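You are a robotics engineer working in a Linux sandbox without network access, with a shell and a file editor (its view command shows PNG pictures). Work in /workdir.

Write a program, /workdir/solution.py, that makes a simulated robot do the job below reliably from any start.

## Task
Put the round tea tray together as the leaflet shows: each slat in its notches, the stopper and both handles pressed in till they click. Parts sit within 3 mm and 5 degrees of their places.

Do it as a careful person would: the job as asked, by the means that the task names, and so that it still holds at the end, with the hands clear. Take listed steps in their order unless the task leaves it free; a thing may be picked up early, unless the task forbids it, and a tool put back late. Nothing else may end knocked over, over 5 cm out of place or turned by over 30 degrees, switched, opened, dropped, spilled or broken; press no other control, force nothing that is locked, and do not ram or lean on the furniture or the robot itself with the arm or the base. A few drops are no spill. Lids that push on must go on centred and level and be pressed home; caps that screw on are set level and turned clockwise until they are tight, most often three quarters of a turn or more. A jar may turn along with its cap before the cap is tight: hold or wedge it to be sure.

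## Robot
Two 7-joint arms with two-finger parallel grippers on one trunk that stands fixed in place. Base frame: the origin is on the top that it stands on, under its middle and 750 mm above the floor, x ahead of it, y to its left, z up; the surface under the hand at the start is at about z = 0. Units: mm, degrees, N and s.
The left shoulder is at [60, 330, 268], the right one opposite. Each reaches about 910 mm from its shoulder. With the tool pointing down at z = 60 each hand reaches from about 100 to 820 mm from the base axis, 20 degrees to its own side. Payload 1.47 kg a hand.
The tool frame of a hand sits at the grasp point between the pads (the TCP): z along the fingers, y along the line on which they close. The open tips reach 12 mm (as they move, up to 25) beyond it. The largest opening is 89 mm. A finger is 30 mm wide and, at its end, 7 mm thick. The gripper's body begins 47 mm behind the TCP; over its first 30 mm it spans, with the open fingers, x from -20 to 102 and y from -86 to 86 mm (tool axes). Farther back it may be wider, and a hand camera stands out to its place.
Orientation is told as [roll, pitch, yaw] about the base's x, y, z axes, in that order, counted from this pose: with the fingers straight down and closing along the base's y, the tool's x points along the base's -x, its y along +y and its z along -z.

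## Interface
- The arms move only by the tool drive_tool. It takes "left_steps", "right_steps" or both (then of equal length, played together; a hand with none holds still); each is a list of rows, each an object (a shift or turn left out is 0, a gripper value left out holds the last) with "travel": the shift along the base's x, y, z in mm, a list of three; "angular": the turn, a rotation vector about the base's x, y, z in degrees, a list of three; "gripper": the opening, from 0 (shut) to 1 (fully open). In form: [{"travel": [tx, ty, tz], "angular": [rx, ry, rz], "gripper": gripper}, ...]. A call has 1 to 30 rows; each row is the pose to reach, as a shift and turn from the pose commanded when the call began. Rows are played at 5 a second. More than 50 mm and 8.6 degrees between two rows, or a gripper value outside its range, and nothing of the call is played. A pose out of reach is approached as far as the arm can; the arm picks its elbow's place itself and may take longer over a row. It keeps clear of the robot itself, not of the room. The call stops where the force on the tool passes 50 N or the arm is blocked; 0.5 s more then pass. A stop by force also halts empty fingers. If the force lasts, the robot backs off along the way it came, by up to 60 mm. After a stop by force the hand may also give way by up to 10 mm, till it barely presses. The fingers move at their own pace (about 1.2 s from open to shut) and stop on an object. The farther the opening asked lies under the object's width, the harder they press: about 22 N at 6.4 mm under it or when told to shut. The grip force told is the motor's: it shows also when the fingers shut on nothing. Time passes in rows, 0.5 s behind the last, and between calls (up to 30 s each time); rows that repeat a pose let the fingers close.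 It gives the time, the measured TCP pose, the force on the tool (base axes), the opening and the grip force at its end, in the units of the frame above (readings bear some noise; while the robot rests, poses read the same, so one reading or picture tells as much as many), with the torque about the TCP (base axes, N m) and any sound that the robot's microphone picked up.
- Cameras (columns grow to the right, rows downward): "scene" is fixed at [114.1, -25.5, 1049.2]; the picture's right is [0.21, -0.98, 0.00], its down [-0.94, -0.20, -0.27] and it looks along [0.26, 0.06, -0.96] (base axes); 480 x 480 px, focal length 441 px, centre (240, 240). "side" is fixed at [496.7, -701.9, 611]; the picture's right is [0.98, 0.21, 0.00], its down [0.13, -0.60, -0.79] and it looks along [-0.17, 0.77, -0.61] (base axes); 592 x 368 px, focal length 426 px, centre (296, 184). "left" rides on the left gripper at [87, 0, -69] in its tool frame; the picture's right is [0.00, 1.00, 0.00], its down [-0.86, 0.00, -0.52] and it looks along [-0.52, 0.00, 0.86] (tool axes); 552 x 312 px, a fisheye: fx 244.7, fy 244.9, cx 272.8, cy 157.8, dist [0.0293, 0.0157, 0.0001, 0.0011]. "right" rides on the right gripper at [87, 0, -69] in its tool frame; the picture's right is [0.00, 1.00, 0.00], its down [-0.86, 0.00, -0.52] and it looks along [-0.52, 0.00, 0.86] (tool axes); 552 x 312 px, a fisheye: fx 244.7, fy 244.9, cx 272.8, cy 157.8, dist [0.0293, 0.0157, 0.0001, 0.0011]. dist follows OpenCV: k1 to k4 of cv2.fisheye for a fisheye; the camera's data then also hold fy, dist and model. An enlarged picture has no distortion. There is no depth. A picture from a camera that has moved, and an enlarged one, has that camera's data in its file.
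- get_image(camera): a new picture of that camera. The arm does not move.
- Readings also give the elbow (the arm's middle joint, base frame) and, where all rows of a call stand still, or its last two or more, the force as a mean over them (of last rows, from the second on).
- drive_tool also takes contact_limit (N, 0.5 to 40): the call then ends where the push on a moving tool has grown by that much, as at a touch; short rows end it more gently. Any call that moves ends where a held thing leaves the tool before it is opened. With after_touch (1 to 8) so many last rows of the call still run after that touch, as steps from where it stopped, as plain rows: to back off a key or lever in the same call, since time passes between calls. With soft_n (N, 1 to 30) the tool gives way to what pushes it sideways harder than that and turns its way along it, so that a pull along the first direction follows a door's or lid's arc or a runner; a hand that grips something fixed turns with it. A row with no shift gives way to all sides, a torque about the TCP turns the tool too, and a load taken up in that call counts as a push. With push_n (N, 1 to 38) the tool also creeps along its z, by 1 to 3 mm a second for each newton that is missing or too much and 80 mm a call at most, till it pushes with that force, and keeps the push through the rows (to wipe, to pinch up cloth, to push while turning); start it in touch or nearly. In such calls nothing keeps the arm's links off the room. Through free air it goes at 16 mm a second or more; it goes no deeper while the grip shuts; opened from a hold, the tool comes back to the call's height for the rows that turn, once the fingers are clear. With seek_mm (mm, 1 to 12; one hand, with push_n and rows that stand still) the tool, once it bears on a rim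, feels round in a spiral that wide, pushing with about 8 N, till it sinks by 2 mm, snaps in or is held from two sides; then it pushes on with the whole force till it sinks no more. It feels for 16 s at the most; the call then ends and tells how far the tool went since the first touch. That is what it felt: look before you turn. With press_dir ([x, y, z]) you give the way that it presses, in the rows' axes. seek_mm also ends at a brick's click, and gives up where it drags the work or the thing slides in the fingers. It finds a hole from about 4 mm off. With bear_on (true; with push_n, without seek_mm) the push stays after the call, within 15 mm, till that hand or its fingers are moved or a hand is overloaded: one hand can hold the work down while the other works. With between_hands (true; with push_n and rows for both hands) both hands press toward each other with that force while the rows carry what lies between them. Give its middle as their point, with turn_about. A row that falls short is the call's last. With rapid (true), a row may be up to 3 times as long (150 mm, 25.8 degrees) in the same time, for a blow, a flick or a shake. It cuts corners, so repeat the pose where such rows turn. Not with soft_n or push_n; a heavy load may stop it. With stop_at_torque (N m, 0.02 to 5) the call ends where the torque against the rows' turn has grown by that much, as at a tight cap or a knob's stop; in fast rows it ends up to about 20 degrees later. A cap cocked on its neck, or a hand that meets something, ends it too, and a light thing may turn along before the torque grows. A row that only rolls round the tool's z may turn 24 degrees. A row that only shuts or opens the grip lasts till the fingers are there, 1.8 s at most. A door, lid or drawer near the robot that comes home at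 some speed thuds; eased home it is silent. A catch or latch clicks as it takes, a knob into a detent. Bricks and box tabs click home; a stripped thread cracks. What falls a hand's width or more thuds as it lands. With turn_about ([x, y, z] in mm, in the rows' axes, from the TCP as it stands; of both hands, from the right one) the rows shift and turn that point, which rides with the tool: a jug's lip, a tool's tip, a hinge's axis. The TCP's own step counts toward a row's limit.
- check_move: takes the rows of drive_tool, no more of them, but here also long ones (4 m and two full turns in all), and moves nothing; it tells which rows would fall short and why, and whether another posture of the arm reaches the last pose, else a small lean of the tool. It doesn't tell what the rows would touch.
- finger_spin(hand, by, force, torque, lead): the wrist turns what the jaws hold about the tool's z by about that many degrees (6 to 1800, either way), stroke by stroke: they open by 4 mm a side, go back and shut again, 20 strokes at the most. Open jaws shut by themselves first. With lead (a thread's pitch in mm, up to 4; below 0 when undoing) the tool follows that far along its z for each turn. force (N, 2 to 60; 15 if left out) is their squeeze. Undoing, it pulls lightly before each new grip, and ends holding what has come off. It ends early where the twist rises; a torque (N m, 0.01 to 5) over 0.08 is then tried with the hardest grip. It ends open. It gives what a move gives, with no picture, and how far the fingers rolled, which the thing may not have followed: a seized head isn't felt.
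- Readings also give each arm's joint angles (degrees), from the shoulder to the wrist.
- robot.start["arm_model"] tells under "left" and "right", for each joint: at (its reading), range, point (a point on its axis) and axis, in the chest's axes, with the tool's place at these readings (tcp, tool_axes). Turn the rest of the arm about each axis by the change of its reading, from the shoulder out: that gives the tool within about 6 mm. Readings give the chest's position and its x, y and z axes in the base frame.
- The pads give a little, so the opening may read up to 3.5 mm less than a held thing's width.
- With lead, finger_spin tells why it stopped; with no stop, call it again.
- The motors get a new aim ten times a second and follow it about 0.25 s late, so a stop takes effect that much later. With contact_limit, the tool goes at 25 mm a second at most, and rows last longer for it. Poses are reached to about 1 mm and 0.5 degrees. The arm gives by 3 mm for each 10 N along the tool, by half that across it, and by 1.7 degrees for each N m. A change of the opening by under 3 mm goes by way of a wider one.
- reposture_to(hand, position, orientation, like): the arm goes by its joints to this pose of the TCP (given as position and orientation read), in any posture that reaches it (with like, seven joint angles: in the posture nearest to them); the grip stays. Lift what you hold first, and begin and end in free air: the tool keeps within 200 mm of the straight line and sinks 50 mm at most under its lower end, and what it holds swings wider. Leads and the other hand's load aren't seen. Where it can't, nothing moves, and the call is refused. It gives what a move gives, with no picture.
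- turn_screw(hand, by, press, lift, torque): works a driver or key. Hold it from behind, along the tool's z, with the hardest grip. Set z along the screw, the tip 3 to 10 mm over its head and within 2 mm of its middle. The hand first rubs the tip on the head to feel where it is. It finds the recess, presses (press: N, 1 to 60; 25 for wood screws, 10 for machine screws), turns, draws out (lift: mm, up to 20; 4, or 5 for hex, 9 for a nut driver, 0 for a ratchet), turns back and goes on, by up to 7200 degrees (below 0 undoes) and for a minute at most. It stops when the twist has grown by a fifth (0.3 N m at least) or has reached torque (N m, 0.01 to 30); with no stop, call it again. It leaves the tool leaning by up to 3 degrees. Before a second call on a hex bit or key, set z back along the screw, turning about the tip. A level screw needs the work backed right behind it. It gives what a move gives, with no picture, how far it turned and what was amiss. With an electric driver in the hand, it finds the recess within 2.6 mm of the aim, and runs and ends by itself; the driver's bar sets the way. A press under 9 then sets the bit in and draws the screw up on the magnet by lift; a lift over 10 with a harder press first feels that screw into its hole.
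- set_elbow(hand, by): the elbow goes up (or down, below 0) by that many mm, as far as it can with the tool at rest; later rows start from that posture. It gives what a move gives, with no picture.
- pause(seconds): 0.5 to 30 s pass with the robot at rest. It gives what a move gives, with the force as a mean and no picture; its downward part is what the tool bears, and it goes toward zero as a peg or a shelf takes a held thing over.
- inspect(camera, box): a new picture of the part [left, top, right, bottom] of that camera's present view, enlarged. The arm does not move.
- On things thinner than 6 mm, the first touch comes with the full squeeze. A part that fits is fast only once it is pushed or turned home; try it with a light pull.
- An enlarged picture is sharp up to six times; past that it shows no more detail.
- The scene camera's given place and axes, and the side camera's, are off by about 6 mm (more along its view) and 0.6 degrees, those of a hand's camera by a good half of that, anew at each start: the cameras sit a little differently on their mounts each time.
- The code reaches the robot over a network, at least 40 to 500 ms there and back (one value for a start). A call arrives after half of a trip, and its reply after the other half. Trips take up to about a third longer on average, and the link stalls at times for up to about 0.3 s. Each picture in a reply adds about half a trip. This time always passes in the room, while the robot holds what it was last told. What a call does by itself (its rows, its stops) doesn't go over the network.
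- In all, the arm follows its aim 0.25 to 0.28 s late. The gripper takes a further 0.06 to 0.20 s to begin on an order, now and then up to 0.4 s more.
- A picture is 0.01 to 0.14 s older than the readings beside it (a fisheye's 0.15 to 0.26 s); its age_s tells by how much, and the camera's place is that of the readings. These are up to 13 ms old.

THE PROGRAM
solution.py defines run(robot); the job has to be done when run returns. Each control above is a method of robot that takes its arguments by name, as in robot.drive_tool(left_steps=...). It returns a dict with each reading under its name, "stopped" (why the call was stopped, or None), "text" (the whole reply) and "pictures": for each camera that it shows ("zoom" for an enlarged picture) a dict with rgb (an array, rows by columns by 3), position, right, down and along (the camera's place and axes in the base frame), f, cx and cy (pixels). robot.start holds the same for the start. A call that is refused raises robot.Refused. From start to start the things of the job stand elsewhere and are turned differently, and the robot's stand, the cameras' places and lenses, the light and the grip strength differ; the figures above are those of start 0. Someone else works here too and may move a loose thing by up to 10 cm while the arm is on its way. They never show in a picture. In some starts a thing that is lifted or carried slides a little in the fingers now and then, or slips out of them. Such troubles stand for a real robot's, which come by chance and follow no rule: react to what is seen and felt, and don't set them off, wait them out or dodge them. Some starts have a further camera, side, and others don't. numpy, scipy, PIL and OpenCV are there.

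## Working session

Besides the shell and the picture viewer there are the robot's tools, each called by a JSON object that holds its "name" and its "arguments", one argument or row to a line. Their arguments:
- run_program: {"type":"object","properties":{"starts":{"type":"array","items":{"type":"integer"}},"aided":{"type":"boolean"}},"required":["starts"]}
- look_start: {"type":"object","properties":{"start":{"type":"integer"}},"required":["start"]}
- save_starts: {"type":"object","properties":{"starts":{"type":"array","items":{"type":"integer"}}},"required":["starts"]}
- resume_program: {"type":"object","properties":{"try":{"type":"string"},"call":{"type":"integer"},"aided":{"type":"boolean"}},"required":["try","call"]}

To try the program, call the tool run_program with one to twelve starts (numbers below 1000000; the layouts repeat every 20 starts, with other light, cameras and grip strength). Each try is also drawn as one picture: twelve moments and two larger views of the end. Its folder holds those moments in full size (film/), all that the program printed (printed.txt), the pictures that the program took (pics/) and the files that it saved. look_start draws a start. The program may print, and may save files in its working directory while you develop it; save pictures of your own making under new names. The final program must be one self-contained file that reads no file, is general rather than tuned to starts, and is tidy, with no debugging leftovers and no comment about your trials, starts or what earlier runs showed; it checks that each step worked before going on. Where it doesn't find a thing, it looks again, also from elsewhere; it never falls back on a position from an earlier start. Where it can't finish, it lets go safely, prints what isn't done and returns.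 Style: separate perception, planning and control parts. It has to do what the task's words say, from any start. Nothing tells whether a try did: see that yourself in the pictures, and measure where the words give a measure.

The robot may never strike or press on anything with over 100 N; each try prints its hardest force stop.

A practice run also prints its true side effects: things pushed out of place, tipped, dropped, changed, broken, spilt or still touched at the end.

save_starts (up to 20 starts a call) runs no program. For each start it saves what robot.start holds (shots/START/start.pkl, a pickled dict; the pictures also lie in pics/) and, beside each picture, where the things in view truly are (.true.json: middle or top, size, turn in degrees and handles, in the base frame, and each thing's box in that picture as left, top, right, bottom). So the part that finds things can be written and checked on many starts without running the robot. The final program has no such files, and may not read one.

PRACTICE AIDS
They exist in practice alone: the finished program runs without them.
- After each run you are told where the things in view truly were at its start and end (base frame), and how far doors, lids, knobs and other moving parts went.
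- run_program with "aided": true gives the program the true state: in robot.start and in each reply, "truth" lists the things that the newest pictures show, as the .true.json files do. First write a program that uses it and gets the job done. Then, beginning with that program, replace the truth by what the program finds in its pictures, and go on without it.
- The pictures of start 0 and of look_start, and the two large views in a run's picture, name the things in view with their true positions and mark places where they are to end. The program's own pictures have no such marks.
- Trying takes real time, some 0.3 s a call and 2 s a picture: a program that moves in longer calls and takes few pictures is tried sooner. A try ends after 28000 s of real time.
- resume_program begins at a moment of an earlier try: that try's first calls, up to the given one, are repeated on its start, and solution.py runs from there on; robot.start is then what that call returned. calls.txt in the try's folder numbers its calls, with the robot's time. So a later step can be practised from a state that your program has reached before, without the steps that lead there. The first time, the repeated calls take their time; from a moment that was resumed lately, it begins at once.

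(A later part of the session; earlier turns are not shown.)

```bash
cd /workdir && cp -r src src_034 && ls && wc -l src/* && ls runs | tail -15 && cat f.sh lg.sh b.sh
```

```text
__pycache__
b.sh
build.sh
build_x.sh
dev
f.sh
fits.pkl
lg.sh
log.txt
mont.py
old
pics
runs
shots
solution.py
src
src_023
src_026
src_028
src_032
src_034
start0
truths.py
    21 src/00_head.py
   140 src/10_geometry.py
   227 src/20_shapes.py
   512 src/30_perception.py
   333 src/40_planning.py
   390 src/45_bench.py
   209 src/50_control.py
   654 src/60_job.py
  2486 total
033_start714
033_start715
033_start717
034_start721
034_start723
034_start725
034_start727
034_start728
034_start729
034_start731
034_start732
034_start733
034_start734
034_start735
034_start737
#!/bin/bash
# usage: f.sh run pattern nth count  : condensed log from the nth match of pattern
n=$(grep -n "$2" /workdir/runs/$1/log.txt | sed -n "${3:-1}p" | cut -d: -f1)
/workdir/lg.sh $1 $n 99999 | grep -v "^== \(find\|recov\|exam\|pick\|confirm\|line_up\)\|SETBACK \(pick\|line_up\)\|fit in grasp \[[0-9]*\]" | sed -E 's/ from \[.*//' | head -${4:-40}
#!/bin/bash
# usage: lg.sh run from-line to-line
sed -n "${2:-1},${3:-\$}p" /workdir/runs/$1/log.txt | grep -v "^ *Q \|repos.*g [0-9.]* *$\|inspe" | sed -E 's/array\(\[\], dtype=float64\), //; s/array//g; s/\{.contact_limit.: ([0-9]+)\}/lim\1/; s/ +/ /g; s/(0\.[0-9]{2})[0-9]+/\1/; s/, \x27\x27\)/)/; s/ drive / /; s/ t=[0-9]+//; s/\[ /[/g; s/ \]/]/g; s/ ,/,/g; s/ \[real.*//; s/ g [0-9.]+//; s/measure_/m_/; s/ [0-9.]+s$//; s/\(\[/[/; s/\]\)\)/])/' | cut -c1-190
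#!/bin/bash
cd /workdir; ./build.sh src/00_head.py src/10_geometry.py src/20_shapes.py src/30_perception.py src/40_planning.py src/45_bench.py src/50_control.py src/60_job.py "$@"
```

```bash
cd /workdir && cat src/45_bench.py
```

```text
LOW_THINGS = 56.0       # the parts, the tub and their holders all stay under this height
SPIRE_HEIGHT = 265.0    # tall things are given this height at least, as a thin top such as an open lid may go unseen
SPARE_OPENING, LEAST_SPARE = 9.0, 3.7
NUDGE, LONG_NUDGE = 18.0, 32.0      # how far a part is moved to make room for the fingers; a long one lengthwise
MISHAP_COST = 3.0
BASE_SIZES = (85, 62), (74, 190)        # radius and height of the foot and the column of an arm


class Bench:
    """What is known of the table: the tub, the parts and what stands around them."""

    def __init__(self, arms, postures):
        self.arms = arms
        self.side = max(np.max([arm.balls(q)[0][:, 1] + arm.radii for arm, q in zip(arms, postures)]), 475)
        self.stands = [column(POST, POST_RADIUS, 900)] + [column(arm.shoulder[:2], *size) for arm in arms for size in BASE_SIZES]
        self.fixed = Terrain((-700, self.side)).at_least(280, 200).at_least(400, 550)
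        self.tall, self.greys, self.margin = np.empty((0, 3)), np.empty((0, 3)), 0
        self.tub, self.loose, self.fitted = None, [], {}
        self.clutter = None
        self.mishaps = []                       # tool poses at which something went wrong
        self.bumps, self.nudged = [], []        # since the last grip: what the fingers came down on, the nudges given,
        self.cramped = False                    # and whether they found no room

    def take_in(self, tall, margin):
        """Replaces the cautious guess at the surroundings by the tall points that were seen."""
        known = [arm.shoulder for arm in self.arms] + [self.tub[:3, 3]]
        self.tall = solid_points(tall[cKDTree(np.array(known)[:, :2]).query(tall[:, :2])[0] > 122])
        self.margin = margin
        self.bound()

    def bound(self):
        """Fences the table in at a wall that was seen, or else not far beyond the parts."""
        spread = np.vstack([fit.cloud for fit in self.loose]).max(0) if self.loose else np.array([520, 560])
        tall = self.tall[self.tall[:, 2] > LOW_THINGS]
        wall = tall[(tall[:, 1] > 460) & (tall[:, 0] < 520), 1]
        side = max(np.median(wall) - 12 if len(wall) else spread[1] + 55, self.side)
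        spires = tall[(tall[:, 2] > 175) & (tall[:, 0] < 560) & (tall[:, 1] < 460)]
        spires[:, 2] = np.maximum(spires[:, 2] + 15, SPIRE_HEIGHT)
        self.fixed = Terrain((-700, side)).plus([tall], self.margin).filled(71).plus([spires], 25).plus(self.stands, 2)
        self.fixed = self.fixed.at_least(400, max(spread[0] + 110, 660))

    def may_hold_parts(self, points):
        """Whether points lie on the open table, near enough to the tub and off the known parts."""
        taken = self.fixed.plus([fit.cloud + 99 * Z for fit in self.fitted_parts() + self.loose], 3)
        near = np.linalg.norm(points[..., :2] - self.tub[:2, 3], axis=-1) < 560
        return near & (taken.clearance(points * (1, 1, 0) + (LOW_THINGS + 8) * Z) > 0)

    def fitted_parts(self):
        return [Fit(self.tub @ T, place.shape) for place, T in self.fitted.items()]

    def solids(self):
        return [fit.box() for fit in self.fitted_parts()]

    def unbook(self, place, fit):
        """Counts a fitted part as loose again."""
        del self.fitted[place]
        self.loose.append(fit)

    def forget(self, shape):
        self.loose = [fit for fit in self.loose if fit.shape is not shape]

    def neighbour(self, fit):
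        """The loose part that lies closest to one, if it may be in the fingers' way."""
        gaps = {other: other.box().distance(fit.cloud).min() for other in self.loose if other is not fit}
        return min((other for other in gaps if gaps[other] < 16), key=gaps.get, default=None)

    def base_distance(self, spot):
        return min(np.linalg.norm(spot - arm.shoulder[:2]) for arm in self.arms)

    def on_tray(self, points):
        """Whether points lie in the tub, or over it or its ears."""
        x, y, z = np.moveaxis(np.abs(apply(inv(self.tub), points)), -1, 0)
        return (np.hypot(x, y) < TUB_RADIUS + 3) | ((x < 45) & (y < 128) & (z > TUB_HEIGHT))

    def screens(self, fit):
        """The tub as boxes, if a loose part lies beside it."""
        return [] if self.on_tray(fit.T[:3, 3]) else [tub_boxes().at(self.tub)]

    def covers(self, *without):
        """Boxes round the fitted and the long parts but some, for telling what they hide."""
        parts = [Fit(self.tub @ T, place.shape) for place, T in self.fitted.items() if place not in without]
        return [fit.box() for fit in parts + [fit for fit in self.loose if fit.shape.long] if fit not in without]

    def terrain(self, without=None, berth=2):
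        """Everything on the table but one part, and but the board or cloth on which that lies."""
        if self.tub is None:
            return self.fixed
        tray = [apply(self.tub, tub_skin())] + [fit.cloud for fit in self.fitted_parts()]
        others = [fit.cloud for fit in self.loose if fit is not without]
        if without is None or without.cloud[:, 2].min() < 4:
            others.append(self.greys)
        return self.fixed.plus(tray + self.bumps, 0).plus(others, berth)

    def airspace(self):
        return self.terrain().at_least(LOW_THINGS)

    def goal(self, place):
        """The pose for a part. The bearers have play along their slots, and the slats follow their notches."""
        if place.shape.kind != "slat":
            return self.tub @ place.T
        sides = np.array([BEARER_Y, -BEARER_Y])
        slats = [T[0, 3] - other.T[0, 3] + (sides - T[1, 3]) * T[0, 0] / T[1, 0]
                 for other, T in self.fitted.items() if other.shape.kind == "slat"]
        left, right = np.mean(slats, 0) if slats else [T[0, 3] for other, T in self.fitted.items() if other.shape is BEARER]
        skew = np.clip(np.degrees((right - left) / (2 * BEARER_Y)), -3, 3)
        return self.tub @ shifted(place.T, (left + right) / 2 * X) @ spin(skew * Z)

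    def stray_slat(self):
        """The fitted slat that lies farthest from its place, and the way there. Sideways they all move as one."""
        ways = {place: (place.T - T)[:3, 3] for place, T in self.fitted.items() if place.shape.kind == "slat"}
        place = max(ways, key=lambda place: abs(ways[place][1]))
        sideways = np.median([way[0] for way in ways.values()])
        return Fit(self.tub @ self.fitted[place], place.shape), self.tub[:3, :3] @ (sideways, ways[place][1], 0)

    def rank(self, fit):
        """Lower for the loose part that is better taken first; one that lies on the tray must go first."""
        failures = sum(np.linalg.norm(T[:2, 3] - fit.T[:2, 3]) < 25 for T in self.mishaps)
        return 0.3 * (failures // 3) - fit.support - 10 * self.on_tray(fit.T[:3, 3])

    def hemmed_in(self, fit):
        """Whether the fingers have come down more than once on something beside a part."""
        return sum(fit.box().distance(bump).min() < 25 for bump in self.bumps) > 1

    def doubt_obstacles(self, fit):
        """Forgets the low things that were thought to lie beside a part, and the grips that have failed."""
        self.greys = self.greys[fit.box().distance(self.greys) > 40]
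        self.bumps, self.mishaps = [], []

    def wariness(self, T):
        """A cost for tool poses near which something went wrong."""
        return MISHAP_COST * sum(distance < 12 and angle < 20 for distance, angle in (gap(T, other) for other in self.mishaps))


def viewpoint(target, distance, yaw, pitch):
    """The tool pose from which the hand camera looks at a target."""
    R = tool_rotation(yaw, pitch)
    return pose(target - R @ (distance * CAMERA_MOUNT[:3, :3] @ unit((0, -0.07, 1)) + CAMERA_MOUNT[:3, 3]), R)


CLOSE_VIEWS = sorted(itertools.product(range(-140, 141, 20), (0, 20, 40, 55, -15, -30), (1, 1.25, 1.5, 1.9)),
                     key=lambda view: (view[0] / 70) ** 2 + ((view[1] - 10) / 35) ** 2 + 6 * view[2])
ROUND_VIEWS = [(-110, 5, 1), (-55, 50, 1), (0, 0, 1), (55, 50, 1), (110, 5, 1), (55, -10, 1), (-55, -10, 1), (0, 35, 1)]


def awkwardness(arm, T):
    """From 0 to 1, how far the wrist has to roll from the middle of its range."""
    return angle_between(T[:3, 0] * (1, 1, 0), (T[:3, 3] - arm.shoulder) * (1, 1, 0)) / 180


def backed(T, distance):
    """A tool pose drawn back along the fingers."""
    return T @ pose(-distance * Z)


def hands_clear(taker, held_width, taken_width, margin=2.4):
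    """Whether a second tool, at pose taker in the first one's frame, can come and take over without touching."""
    moments = [(held_width, taken_width + SPARE_OPENING, backed(taker, d)) for d in (0, 15, 40)]
    moments += [(held_width + SPARE_OPENING, taken_width, shifted(taker, d * Z)) for d in (0, 15, 40)]
    return all(gripper_boxes(first).distance(apply(T, gripper_skin(round(second)))).min() > margin
               for first, second, T in moments)


@lru_cache(maxsize=None)
def tilted(shape, grip, roll):
    """The tool in a part's frame when a grip is tilted across it, and how wide the part then is between the fingers."""
    if not roll:
        return grip.T, grip.width
    tip = tip_reach(grip.width)
    T = swung(grip.T, apply(grip.T, (tip - 2) * Z), roll * grip.T[:3, 0])
    x, y, z = apply(inv(T), shape.skin).T
    between = np.r_[y[(np.abs(x) < HALF_FINGER) & (z < tip)], 0]
    return T @ pose((between.min() + between.max()) / 2 * Y), max(np.ptp(between), grip.width)


@dataclass
class Reach:
    """A tool pose, the pose in free air from which the tool goes there straight, and the posture at that."""
    T: np.ndarray
    hover: np.ndarray
    q: np.ndarray
    grip: Grip = None
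    opening: float = None


class Planner:
    """Chooses grips, and the poses for picking, passing and fitting a part."""

    def __init__(self, bench, without=None):
        self.bench, self.ground, self.air = bench, bench.terrain(without), bench.airspace()
        self.fits_in = lru_cache(None)(lambda arm, place, grip: bool(self.fitting(arm, place, inv(grip.T), grip.width)))

    def aims(self, place, held, width):
        """The tool poses that put a part, held at pose held, in its place and leave room for the fingers."""
        close = Space(None, self.ground, width + 2)
        poses = (self.bench.goal(place) @ S @ inv(held) for S in place.shape.symmetries)
        return [T for T in poses if T[2, 2] < -0.68 and close.hand_room(T) > -1.5]

    def fitting(self, arm, place, held, width):
        """How an arm fits a part that it holds, or None."""
        space = Space(arm, self.air, width, apply(held, place.shape.outline))
        for T in sorted(self.aims(place, held, width), key=lambda T: awkwardness(arm, T) + self.bench.wariness(T)):
            hover = shifted(T, max(LOW_THINGS + 8 - apply(T, space.skin)[:, 2].min(), 20) * Z)
            q = space.posture(hover, 4, then=[T])
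            if q is not None:
                return Reach(T, hover, q)
        return None

    def passings(self, giver, taker, place, held, width):
        """Yields the reaches of two arms for passing a part into a grip in which it can be fitted."""
        load = apply(held, place.shape.outline)
        space = Space(giver, self.air, width, load)
        usable = (grip for grip in place.shape.grips if grip.fits and hands_clear(held @ grip.T, width, grip.width)
                  and self.fits_in(taker, place, grip))
        for grip in itertools.islice(usable, 6):
            for T in self._meetings(giver, taker, held, held @ grip.T):
                q = space.posture(T, 15, then=[backed(T, 75)])
                if q is None:
                    continue
                theirs, other = T @ held @ grip.T, giver.obstacle(q, load)
                near = Space(taker, self.air, grip.width + SPARE_OPENING, other=other, hands_meet=True)
                far = Space(taker, self.air, grip.width + SPARE_OPENING, other=other)
                taken = near.posture(backed(theirs, 85), 10, then=[theirs])
                if taken is not None and near.hand_room(theirs) > 15 and far.clearances(taken).min() > 0:
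                    yield Reach(T, T, q), Reach(theirs, backed(theirs, 85), taken, grip, grip.width + SPARE_OPENING)
                    break

    def _meetings(self, giver, taker, held, theirs):
        """Poses for the giving tool in which both tools come from their own sides, the lower ones first."""
        across = unit(Z - theirs[:3, 2])
        down = unit(Z + theirs[:3, 2] + 0.01 * X) if theirs[2, 2] > -0.95 else X
        own = frame_from(x=across, y=down)
        toward = unit(taker.shoulder - giver.shoulder)
        options = []
        for x, z, tip, swing in itertools.product((290, 240), (130, 170, 220), (0, 30, -30, 60, -60, 90, 180), (0, 20, -20)):
            R = rot(swing * Z) @ rot(-tip * Y) @ frame_from(x=toward, y=-Z) @ own.T
            T = pose(np.array([x, self.bench.tub[1, 3] / 2, z]) - R @ held[:3, 3], R)
            options.append((z / 60 + abs(tip) / 40 + abs(swing) / 25 - x / 100 + self.bench.wariness(T), T))
        return [T for _, T in sorted(options, key=lambda option: option[0])[:40]]

    def pickings(self, arm, fit, serves, patience):
        """Yields the reaches for picking up a part in a grip that serves; gives up after some that do not."""
        support = [column(fit.T[:2, 3], 60, max(fit.cloud[:, 2].min() - 1.5, 0))]
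        roomy, tight = (ground.plus(support, 2) for ground in (self.ground, self.bench.terrain(fit, berth=0)))
        useless = []
        for T, grip, opening, squeezed in self._holds(arm, fit):
            if grip in useless or len(useless) > patience:
                continue
            space, close = Space(arm, self.air, opening), Space(arm, tight if squeezed else roomy, opening)
            hover = backed(T, max((LOW_THINGS + 8 - apply(T, space.skin)[:, 2].min()) / -T[2, 2], 45))
            clear = all(close.hand_room(blend(T, hover, share)) > -1 for share in (0, 0.2, 0.5))
            q = space.posture(hover, 4, then=[T, *self.lifting(T, fit)]) if clear else None
            if q is not None and serves(grip):
                yield Reach(T, hover, q, grip, opening)
            elif q is not None:
                useless.append(grip)

    def _holds(self, arm, fit):
        """Tool poses from above with their grips and openings, and whether the fingers are to squeeze in
        close by other parts; the best first. Some are tilted across the part."""
        options = []
        for grip, roll in itertools.product(fit.shape.grips, (0, 10, -10, 18, -18)):
            if roll and (fit.shape is STOPPER or grip.width > 20):
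                continue
            T, width = tilted(fit.shape, grip, roll)
            T = fit.T @ T
            if T[2, 2] < -0.69 and self.bench.wariness(T) < 2 * MISHAP_COST:
                slant = (angle_between(T[:3, 2], -Z) / 25) ** 2 + abs(roll) / 2.5
                cost = grip.cost + slant + awkwardness(arm, T) + self.bench.wariness(T)
                options += [(cost + extra, T, grip, width + spare, spare == LEAST_SPARE)
                            for extra, spare in ((0, SPARE_OPENING), (4, LEAST_SPARE + 1), (10, LEAST_SPARE))]
        return [option[1:] for option in sorted(options, key=lambda option: option[0])]

    def picking(self, arms, fit, place, any_grip=True):
        """An arm and its reach for a part: in a grip in which it is fitted, or else passed to the
        other arm, or else in any grip, to lay it where it is easier to take."""
        def direct(arm, grip):
            return grip.fits and self.fits_in(arm, place, grip)

        def passed(arm, grip):
            return any(self.passings(arm, arms[arm is arms[0]], place, inv(grip.T), grip.width))

        demands = [(direct, 30), (passed, 10)] + [(lambda *_: True, 0)] * any_grip
        for (serves, patience), arm in itertools.product(demands, arms):
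            for reach in self.pickings(arm, fit, partial(serves, arm), patience):
                return arm, reach
        return None, None

    def lifting(self, T, fit):
        """The tool poses that lift a part; the last but one just clears its holder. Before that, a part under the
        tub's ear is drawn out, and a handle that stands aslant is set upright, as a pin may be cocked in a socket.
        From beside an arm's base the part leaves the way the tool came."""
        cloud, poses = apply(inv(self.bench.tub), fit.cloud), [T]
        under = cloud[(np.abs(cloud[:, 0]) < 35) & (np.abs(cloud[:, 1]) > 93) & (np.abs(cloud[:, 1]) < 118)]
        slant = angle_between(fit.T[:3, 2], Z)
        if len(under) and under[:, 2].max() < TUB_HEIGHT - 9:
            outward = np.sign(under[0, 1]) * (119 - np.abs(under[:, 1]).min()) * self.bench.tub[:3, 1]
            poses += [shifted(T, 4 * Z), shifted(T, 4 * Z + outward)]
        elif fit.shape is HANDLE and 4 < slant < 30:
            pin = max(apply(fit.T, [(s * HOLE_X, 0, -18) for s in (1, -1)]), key=lambda point: point[2])
            poses.append(swung(T, pin, slant * unit(np.cross(fit.T[:3, 2], Z))))
        clear, rise = shifted(poses[-1], 9 * Z), max(LOW_THINGS - fit.cloud[:, 2].min(), 16)
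        by_base = self.bench.base_distance(fit.T[:2, 3]) < 150
        return poses[1:] + [clear, backed(clear, rise / -T[2, 2]) if by_base else shifted(clear, rise * Z)]

    def touches(self, arm, fit, way=0 * Z, behind=False):
        """Yields the reaches that set the shut finger tips on a part, or else behind it, for going a way from there."""
        close, options = Space(arm, self.ground, 0), []
        leans = [0 * X] + [lean * axis for lean in (18, 34) for axis in ring(1, 0, 8)] * bool(way.any())
        for turn, lean in itertools.product(range(0, 360, 90), leans):
            R = rot(lean) @ tool_rotation(heading(fit.T[:, 0]) + turn)
            for cost, position in self._behind(fit, R, way) if behind else self._on_top(fit, R, way):
                T, crosswise = pose(position, R), turn % 180 > 0
                cost += awkwardness(arm, T) + self.bench.wariness(T) + np.linalg.norm(lean) / 9
                options.append((cost + (not behind and crosswise == way.any()), T))
        for _, T in sorted(options, key=lambda option: option[0]):
            end = shifted(T, way + 3 * behind * unit(way))
            if all(close.hand_room(blend(T, end, share)) > 0.5 for share in (0, 1, 0.5)):
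                hover = shifted(T, max(LOW_THINGS + 8 - apply(T, close.skin)[:, 2].min(), 20) * Z)
                q = Space(arm, self.air, 0).posture(hover, 4, then=[shifted(T, -5 * Z), end])
                if q is not None:
                    yield Reach(T, hover, q)

    @staticmethod
    def _on_top(fit, R, way):
        """Yields costs and places of the tool, turned by R, at which the shut tips stand on a part."""
        tips, cloud = gripper_skin(0) @ R.T, fit.cloud
        lowest = tips[tips[:, 2] < tips[:, 2].min() + 0.3].mean(0)
        spots = [x * X for x in (0, 25, -25, 35, -35, 60, -60) if abs(x) < fit.shape.size[0] / 2] if fit.shape.long \
            else [(fit.shape.size[2] / 2 - 4) * Z]
        for spot in spots:
            top = apply(fit.T, spot)
            top[2] = cloud[np.linalg.norm(cloud[:, :2] - top[:2], axis=1) < 8, 2].max()
            for ahead in (0, 3, 6) if way.any() else (0,):
                yield ahead / 3 + abs(spot[0]) / 20, top + ahead * unit(way) - lowest

    @staticmethod
    def _behind(fit, R, way):
        """Yields costs and places of the tool, turned by R, at which the shut tips stand just behind a part."""
        axes = frame_from(x=way, z=Z)
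        tips, cloud = gripper_skin(0) @ R.T @ axes, fit.cloud @ axes
        low, high = cloud.min(0), cloud.max(0)
        height = low[2] + min(0.45 * (high[2] - low[2]), 9) - tips[:, 2].min()
        tips = tips[tips[:, 2] + height < high[2]]
        for aside in np.array([0, 0.3, -0.3]) * (high[1] - low[1]):
            line = (low[1] + high[1]) / 2 + aside
            back = cloud[np.abs(cloud[:, 1] - line) < np.ptp(tips[:, 1]) / 2, 0].min()
            yield abs(aside) / 20, axes @ (back - 3 - tips[:, 0].max(), line - tips[:, 1].mean(), height)

    def nudges(self, fit):
        """The ways in which a part is free to be moved, those toward open ground first, and whether it is to be
        pushed from behind or, which is less sure, dragged under the finger tips."""
        along, across = rot(heading(fit.T[:, 0]) * Z).T[:2]
        ways = NUDGE * ring(1, 0, 8)
        if fit.shape.long:
            ways = [s * way for s in (1, -1) for way in (NUDGE * across, LONG_NUDGE * along)]
        foot = apply(fit.T, fit.shape.outline) * (1, 1, 0) + (fit.cloud[:, 2].min() + 3) * Z
        around = (foot[::4, None] + np.vstack([ring(radius, 0, 8) for radius in (4, 12, 22, 40)])).reshape(-1, 3)

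        def blocked(points):
            return np.mean(self.ground.clearance(points) < 0)

        def cost(nudge):
            way, behind = nudge
            toward_bumps = sum(unit(bump.mean(0) - fit.T[:3, 3]) @ unit(way) for bump in self.bench.bumps)
            tried = sum(pushed == behind and angle_between(way, other) < 30 for other, pushed in self.bench.nudged)
            return 10 * blocked(around + way) + toward_bumps + 2 * tried - 0.7 * behind

        free = [way for way in ways if max(blocked(foot + way / 2), blocked(foot + way) - 0.1) < blocked(foot) + 0.1]
        return sorted(itertools.product(free, (True, False)), key=cost)

    def restings(self, arm, shape, held, width, level):
        """Yields the reaches for laying a held part down on bare table, well away from the arms' bases: level, or
        else with the fingers straight down. No more than two have the same heading."""
        axis = held[:3, 0] if abs(held[1, 2]) > 0.7 else held[:3, 2]
        lean, load = level * ((heading(axis[[2, 0]]) + 45) % 90 - 45), apply(held, shape.outline)
        close, space = Space(arm, self.ground, width + SPARE_OPENING + 6, load), Space(arm, self.air, width, load)
        options, cramped, offered = [], self.ground.plus([self.bench.greys], 25), Counter()
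        for x, y, yaw in itertools.product(range(-175, 176, 25), range(-300, 301, 30), range(0, 360, 45)):
            R, spot = tool_rotation(yaw) @ rot(-lean * Y), self.bench.tub[:2, 3] + (x, y)
            T = pose(np.r_[spot - (R @ held[:3, 3])[:2], -(space.skin @ R[2]).min()], R)
            if spot[0] > 175 and self.bench.base_distance(spot) > 235:
                laid = apply(T, load)
                crowding = 100 * self.bench.clutter(laid) + 5 * np.mean(cramped.clearance(laid * (1, 1, 0)) < 0)
                options.append((crowding + awkwardness(arm, T) / 2, yaw, T))
        for _, yaw, T in sorted(options, key=lambda option: option[0]):
            hover = shifted(T, (LOW_THINGS + 8) * Z)
            q = space.posture(hover, 4, then=[T]) if offered[yaw] < 2 and close.hand_room(T) > -3 else None
            if q is not None:
                offered[yaw] += 1
                yield Reach(T, hover, q)
```

```bash
cd /workdir && cat src/60_job.py | sed -n 1,330p
```

```text
# ======================================================================
# The job
# ======================================================================

ATTEMPTS = 16
# Survey stations on one side: the camera's x and y, and the x on the table at which it looks.
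STATIONS = ((430, 130, 400), (470, 330, 500), (400, 330, 290))
STATION_SHIFTS = ((0, 0), (-50, -40), (30, 30))
# Waiting places of a tool, from its shoulder: ahead, outward and up.
WAITING = ((250, 0, 70), (270, 90, 130), (150, 220, 90), (300, 30, 260), (60, 280, 120))
SEATED = 2.8                    # mm above its place from which on a part has entered its seat
PRESS_FORCES = (8, 8, 12, 18, 26)
SEAT_SIZE, SEAT_ANGLE = (6.0, 4.2, 3.6), 4.2    # how far off a long part may seem in its seat: mm along its axes, degrees


def surroundings(fit, margin=18):
    """Points round a part, for framing it in a picture."""
    return fit.box(margin).corners()[0]


class Team:
    """Both hands at the bench: getting about, and looking."""

    def __init__(self, robot):
        self.link = Link(robot)
        self.hands = [Hand(self.link, "right"), Hand(self.link, "left")]
        self.bench = Bench([hand.arm for hand in self.hands], [hand.q for hand in self.hands])

    def partner(self, hand):
        return self.hands[hand is self.hands[0]]

    def nearest(self, point):
        """Both hands, the one whose shoulder is nearer first."""
        return sorted(self.hands, key=lambda hand: np.linalg.norm(hand.arm.shoulder - point))

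    def space(self, hand, alone=False):
        other = self.partner(hand)
        return Space(hand.arm, self.bench.airspace(), hand.opening, hand.load,
                     None if alone else other.arm.obstacle(other.q, other.load))

    def step_aside(self, hand, coming=None):
        """Sends a hand to a waiting place that is clear of the other arm, also in a posture that this is to take."""
        space, other = self.space(hand), self.partner(hand)
        future = other.arm.obstacle(other.q if coming is None else coming, other.load)
        for room, (ahead, outward, up) in itertools.product((40, 15), WAITING):
            T = pose(hand.arm.shoulder + (ahead, np.sign(hand.arm.shoulder[1]) * outward, up), tool_rotation(180))
            there = gap(T, hand.T)[0] < 10
            q = hand.q if there else space.posture(T, 5)
            if q is not None and hand.arm.room(q, future) > room:
                return None if there else hand.travel(space, q)
        raise Blocked(f"the {hand.side} hand finds no place to wait")

    def go(self, hand, q, alone=True):
        """Takes a hand to a posture, if alone then once the other is out of its way; tells whether it got there."""
        try:
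            if alone:
                self.step_aside(self.partner(hand), q)
            hand.travel(self.space(hand), q)
        except Blocked:
            return False
        return True

    def views(self, hand, points, distance, count, taken=(), options=CLOSE_VIEWS, apart=25, alone=True, hidden=None):
        """The pictures taken so far of some points, and more from other directions till there are count;
        hidden may rule out places of the camera. Beside the other hand, the arm makes no wide swings."""
        space, views, target = self.space(hand, alone), list(taken), points.mean(0)
        shields = [] if alone else [self.partner(hand).boxes]
        for yaw, pitch, farther in options:
            if len(views) >= count:
                break
            T = viewpoint(target, distance * farther, heading(target - hand.arm.shoulder) + 180 + yaw, pitch)
            eye = (T @ CAMERA_MOUNT)[:3, 3]
            if any(angle_between(eye - target, view.T[:3, 3] - target) < apart for view in views) \
                    or self.bench.fixed.clearance(np.linspace(target, eye, 20)[5:]).min() < 0 \
                    or any(shield.hides(points, eye).mean() > 0.3 for shield in shields) or (hidden and hidden(eye)):
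                continue
            q = space.posture(T, 10, near=hand.q)
            if q is not None and (alone or np.abs(q - hand.q).max() < 100) and self.go(hand, q, alone):
                views.append(hand.look(points, shields))
        return views

    def survey(self, shift, stereo=False):
        """Pictures of the whole table; with stereo, three at each station from which heights can be told."""
        stations = []
        for hand, (x, y, ahead) in itertools.product(self.hands, STATIONS):
            outward = np.sign(hand.arm.shoulder[1]) * Y
            R = tool_rotation(180, 31.2 + np.degrees(np.arctan2(ahead - x, 450)))
            T = pose(np.array([x + shift[0], 0, 450]) + (y + shift[1]) * outward - R @ CAMERA_MOUNT[:3, 3], R)
            steps = [shifted(T, -40 * X), shifted(T, -40 * outward)] if stereo else []
            q = self.space(hand, alone=True).posture(T, 5, then=steps)
            if q is not None and self.go(hand, q):
                stations.append([hand.look()])
                for step in steps:
                    hand.line(step, 45)
                    stations[-1].append(hand.look())
        return stations

    def prepare(self):
        """Finds the tub and what stands around it, calibrates both cameras on the tub, and spots the parts."""
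        for hand in self.hands:
            q = hand.arm.raised(hand.q, 335)
            if q is not None:
                hand.hop(q)
        for shift in STATION_SHIFTS:
            stations = self.survey(shift, stereo=True)
            self.bench.tub = spot_tub([views[0] for views in stations]) if len(stations) > 3 else None
            if self.bench.tub is not None:
                break
        else:
            raise Setback("the tub was not found")
        self.bench.take_in(np.vstack([tall_points(views) for views in stations]), margin=14)
        for hand in self.hands:
            self.calibrate(hand)
        self.bench.take_in(np.vstack([tall_points(views) for views in stations]), margin=4)
        overview = [views[0] for views in stations]
        self.bench.clutter, self.bench.greys = clutter_map(overview), grey_things(overview)
        self.bench.loose = spot_parts(overview, [place.shape for place in leaflet()], self.bench.may_hold_parts)
        self.bench.bound()

    def tub_outline(self):
        return apply(self.bench.tub, ring(125, 25, 16))

    def calibrate(self, hand):
        for distance in (270, 310, 250):
            views = self.views(hand, self.tub_outline(), distance, 5, options=ROUND_VIEWS, apart=15)
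            fit = measure_tub(self.bench.tub, views, rough=True, calibrate=True)
            if len(views) >= 3 and fit.support > 0.55:
                hand.camera_error, self.bench.tub = fit.mount, fit.T
                return
            self.spot_tub_again()
        raise Setback(f"the {hand.side} camera could not be calibrated")

    def spot_tub_again(self):
        for shift in STATION_SHIFTS:
            T = spot_tub([views[0] for views in self.survey(shift)])
            if T is not None:
                self.bench.tub = min((T @ S for S in HALF_TURN), key=lambda T: gap(T, self.bench.tub)[1])
                return
        raise Setback("the tub was not found")

    def find_tub(self, hand, count=2, taken=()):
        """Measures the tub anew, seeking it over the whole table if it has gone; returns the pictures."""
        for _ in range(3):
            views = self.views(hand, self.tub_outline(), 250, count, taken, apart=35)
            fit = max((measure_tub(self.bench.tub, views, self.bench.covers(), rough) for rough in (False, True)),
                      key=lambda fit: fit.support)
            if fit.support > 0.5:
                self.bench.tub = fit.T
                return views
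            self.spot_tub_again()
            taken = ()
        raise Setback("the tub could not be measured")

    def spot_on_tray(self, shape):
        """Looks for a part that has fallen on the tray."""
        bench, views = self.bench, self.find_tub(self.hands[0], 3)
        for view in views:
            view.shields += [fit.box() for fit in bench.fitted_parts() if fit.shape.coloured_like(shape)]
        for found in spot_parts(views, [shape], bench.on_tray, bench.solids(), level=TUB_HEIGHT + 7):
            bench.loose = [fit for fit in bench.loose if fit.shape is not shape or not bench.on_tray(fit.T[:3, 3])]
            bench.loose.append(found)

    def spot_parts_again(self, missing, shift):
        """Surveys the table anew for the missing parts that were not yet measured from close by,
        and looks on the tray for the first of them."""
        bench, overview = self.bench, [views[0] for views in self.survey(shift)]
        if overview:
            bench.loose, bench.greys = [fit for fit in bench.loose if fit.measured], grey_things(overview)
            wanted = list((Counter(missing) - Counter(fit.shape for fit in bench.loose)).elements())
            bench.loose += spot_parts(overview, wanted, bench.may_hold_parts, bench.solids())
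        if bench.fitted:
            self.spot_on_tray(missing[0])

    def close_views(self, fit):
        """Two pictures of a loose part, if possible from where the tub hides little of it."""
        def hidden(eye):
            return any(screen.hides(apply(fit.T, fit.shape.outline), eye).mean() > 0.25 for screen in screens)

        views = []
        for screens, hand in itertools.product((self.bench.screens(fit), []), self.nearest(fit.T[:3, 3])):
            views = self.views(hand, surroundings(fit, 22), 166 + 0.4 * fit.shape.size[0], 2, views, hidden=hidden)
        return views

    def measure(self, rough, missing):
        """Books a loose part as close pictures show it; returns it, or None if it is not there, and the pictures."""
        bench, views = self.bench, self.close_views(rough)
        fit = measure_part(rough, views, bench.covers(rough) + bench.screens(rough), missing, bench.solids())
        bench.loose = [other for other in bench.loose if other is not rough] + [fit] * (fit is not None)
        if fit is None and rough.measured and bench.on_tray(rough.T[:3, 3]):
            self.spot_on_tray(rough.shape)
        return fit, views

    def find_part(self, shape, missing):
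        """A closely measured part of a shape, with its pictures; missing lists all shapes not yet fitted."""
        bench, shifts = self.bench, list(STATION_SHIFTS)
        for _ in range(12):
            known = [fit for fit in bench.loose if fit.shape is shape]
            if not known and len(shifts) < len(STATION_SHIFTS):
                known = [fit for fit in bench.loose if not fit.measured and fit.shape.resembles(shape)]
            if known:
                rough = min(known, key=lambda fit: bench.rank(fit) + abs(fit.shape.size[0] - shape.size[0]) / 50)
                fit, views = self.measure(rough, missing)
                if fit and fit.shape is shape:
                    return fit, views
            elif shifts:
                self.spot_parts_again(missing, shifts.pop(0))
        for fit in bench.loose:
            fit.measured = False
        raise Lost("it was not found")


class Fitter(Team):
    """Picks up the parts, passes them between the hands, and fits them."""

    def __init__(self, robot):
        super().__init__(robot)
        self.places = leaflet()

    def missing(self):
        return [place for place in self.places if place not in self.bench.fitted]

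    def missing_shapes(self):
        return [place.shape for place in self.missing()]

    def place_for(self, shape):
        return next(place for place in self.missing() if place.shape is shape)

    def holder(self):
        return next((hand for hand in self.hands if hand.held), None)

    def fetch(self, fit, views):
        """Returns a hand that has picked up a part. Where there is no room for the fingers, the part is nudged;
        if that has not helped, its neighbour is picked up instead."""
        hand, neighbour = self.pick(fit, views), self.bench.neighbour(fit)
        if hand is None and neighbour and self.bench.cramped:
            neighbour, views = self.measure(neighbour, self.missing_shapes())
            hand = neighbour and self.pick(neighbour, views)
        if hand is None:
            self.bench.cramped = True
            self.make_room(fit)
            raise Setback("it lay too close to something to be gripped")
        return hand

    def pick(self, fit, views):
        """Picks up a measured part; returns the hand that holds it, or None if no grip was found."""
        planner, hands = Planner(self.bench, without=fit), {hand.arm: hand for hand in self.nearest(fit.T[:3, 3])}
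        for _ in range(0 if self.bench.hemmed_in(fit) else 5):
            arm, reach = planner.picking(list(hands), fit, self.place_for(fit.shape))
            if reach is None:
                break
            hands[arm].open_to(reach.opening)
            if self.go(hands[arm], reach.q) and hands[arm].can_reach(reach.T):
                self.grasp(hands[arm], reach, fit, views, planner)
                return hands[arm]
            self.bench.mishaps.append(reach.T)
        return None

    def touch(self, fit, planner, way=0 * Z, behind=False):
        """Sets the shut finger tips of a hand on a part or behind it; returns the hand, or None if neither gets there."""
        for hand in self.nearest(fit.T[:3, 3]):
            for reach in itertools.islice(planner.touches(hand.arm, fit, way, behind), 3):
                hand.open_to(0)
                if not self.go(hand, reach.q) or not hand.can_reach(reach.T):
                    continue
                hand.feel(shifted(reach.T, 15 * Z), 8, 3) or hand.feel(shifted(reach.T, (0 if behind else -5) * Z), 1.2, 3)
                if hand.T[2, 3] - reach.T[2, 3] < 5:
                    return hand
                self.bench.mishaps.append(reach.T)
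                hand.line(shifted(hand.aim, 50 * Z), 15)
        return None

    def slide(self, fit, planner, way, behind=False):
        """Slides a part a level way with the shut finger tips, and books about how far it went;
        tells whether a hand got there."""
        hand = self.touch(fit, planner, way, behind)
        if hand is None:
            return False
        start, gone = hand.aim, way / 2
        if behind:
            hand.feel(shifted(start, way + 3 * unit(way)), 2.5, 4)
            hand.line(shifted(hand.aim, -3 * unit(way)))
            gone = (hand.aim - start)[:3, 3]
        else:
            hand.wipe(way)
        hand.line(shifted(hand.aim, 50 * Z), 15)
        fit.T = shifted(fit.T, gone)
        return True

    def make_room(self, fit):
        """Moves a part a little toward open ground. If it cannot, the next try heeds fewer obstacles."""
        planner = Planner(self.bench, without=fit)
        for way, behind in planner.nudges(fit):
            if self.slide(fit, planner, way, behind):
                self.bench.nudged.append((way, behind))
                self.bench.bumps.clear()
                return
        self.bench.doubt_obstacles(fit)

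    def grasp(self, hand, reach, fit, views, planner):
        """From above a part: makes sure that it is still there, grips it and lifts it."""
        self.bench.mishaps.append(reach.T)
        view, covers = hand.look(surroundings(fit)), self.bench.covers(fit) + self.bench.screens(fit)
        check = fit_part(fit.shape, fit.T, [view], (7, 4, 2.5, 2, 2), freedom=(20, 20, 0.5, 0.5, 0.5, 15), covers=covers)
        if check.support < 0.3 or np.linalg.norm(check.T[:2, 3] - fit.T[:2, 3]) > 3.5:
            raise Setback("it has moved")
        part = fit_part(fit.shape, fit.T, views + [view], (3, 2, 1.5, 1.5), rise=4, covers=covers).on_table()
        T = shifted(reach.T, part[:3, 3] - fit.T[:3, 3])
        if hand.feel(backed(T, 14), 10, 5) or hand.feel(T, 1.5, 3):
            if (T[:3, 3] - hand.T[:3, 3]) @ T[:3, 2] > (2.0 if fit.shape is HANDLE else 3.5):
                self.bench.bumps.append(hand.touched())
                raise Setback("the fingers met something on the way down")
        hand.close_on(fit.shape, reach.grip, T)
        self.bench.loose.remove(fit)
        self.lift(hand, planner.lifting(hand.aim, fit))
        self.bench.mishaps.pop()
        self.bench.bumps, self.bench.nudged, self.bench.cramped = [], [], False

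    def lift(self, hand, poses):
        """Lifts a part through some poses. One that catches, or stays wedged in something, is let go where it lay."""
        start, (*first, clear, high) = hand.aim, poses
        stuck = any(hand.feel(T, 3, 8) for T in first)
        if not stuck:
            hand.feel(clear, 3, 8, rest=4)
            hand.check_hold()
            stuck = (hand.burdened() and not self.work_free(hand, (first or [start])[-1])) or hand.feel(high, 8, 8)
        hand.check_hold()
        if stuck:
            hand.feel(start, 3, 4)
            self.bench.loose.append(hand.part)
            hand.let_go(SPARE_OPENING)
```

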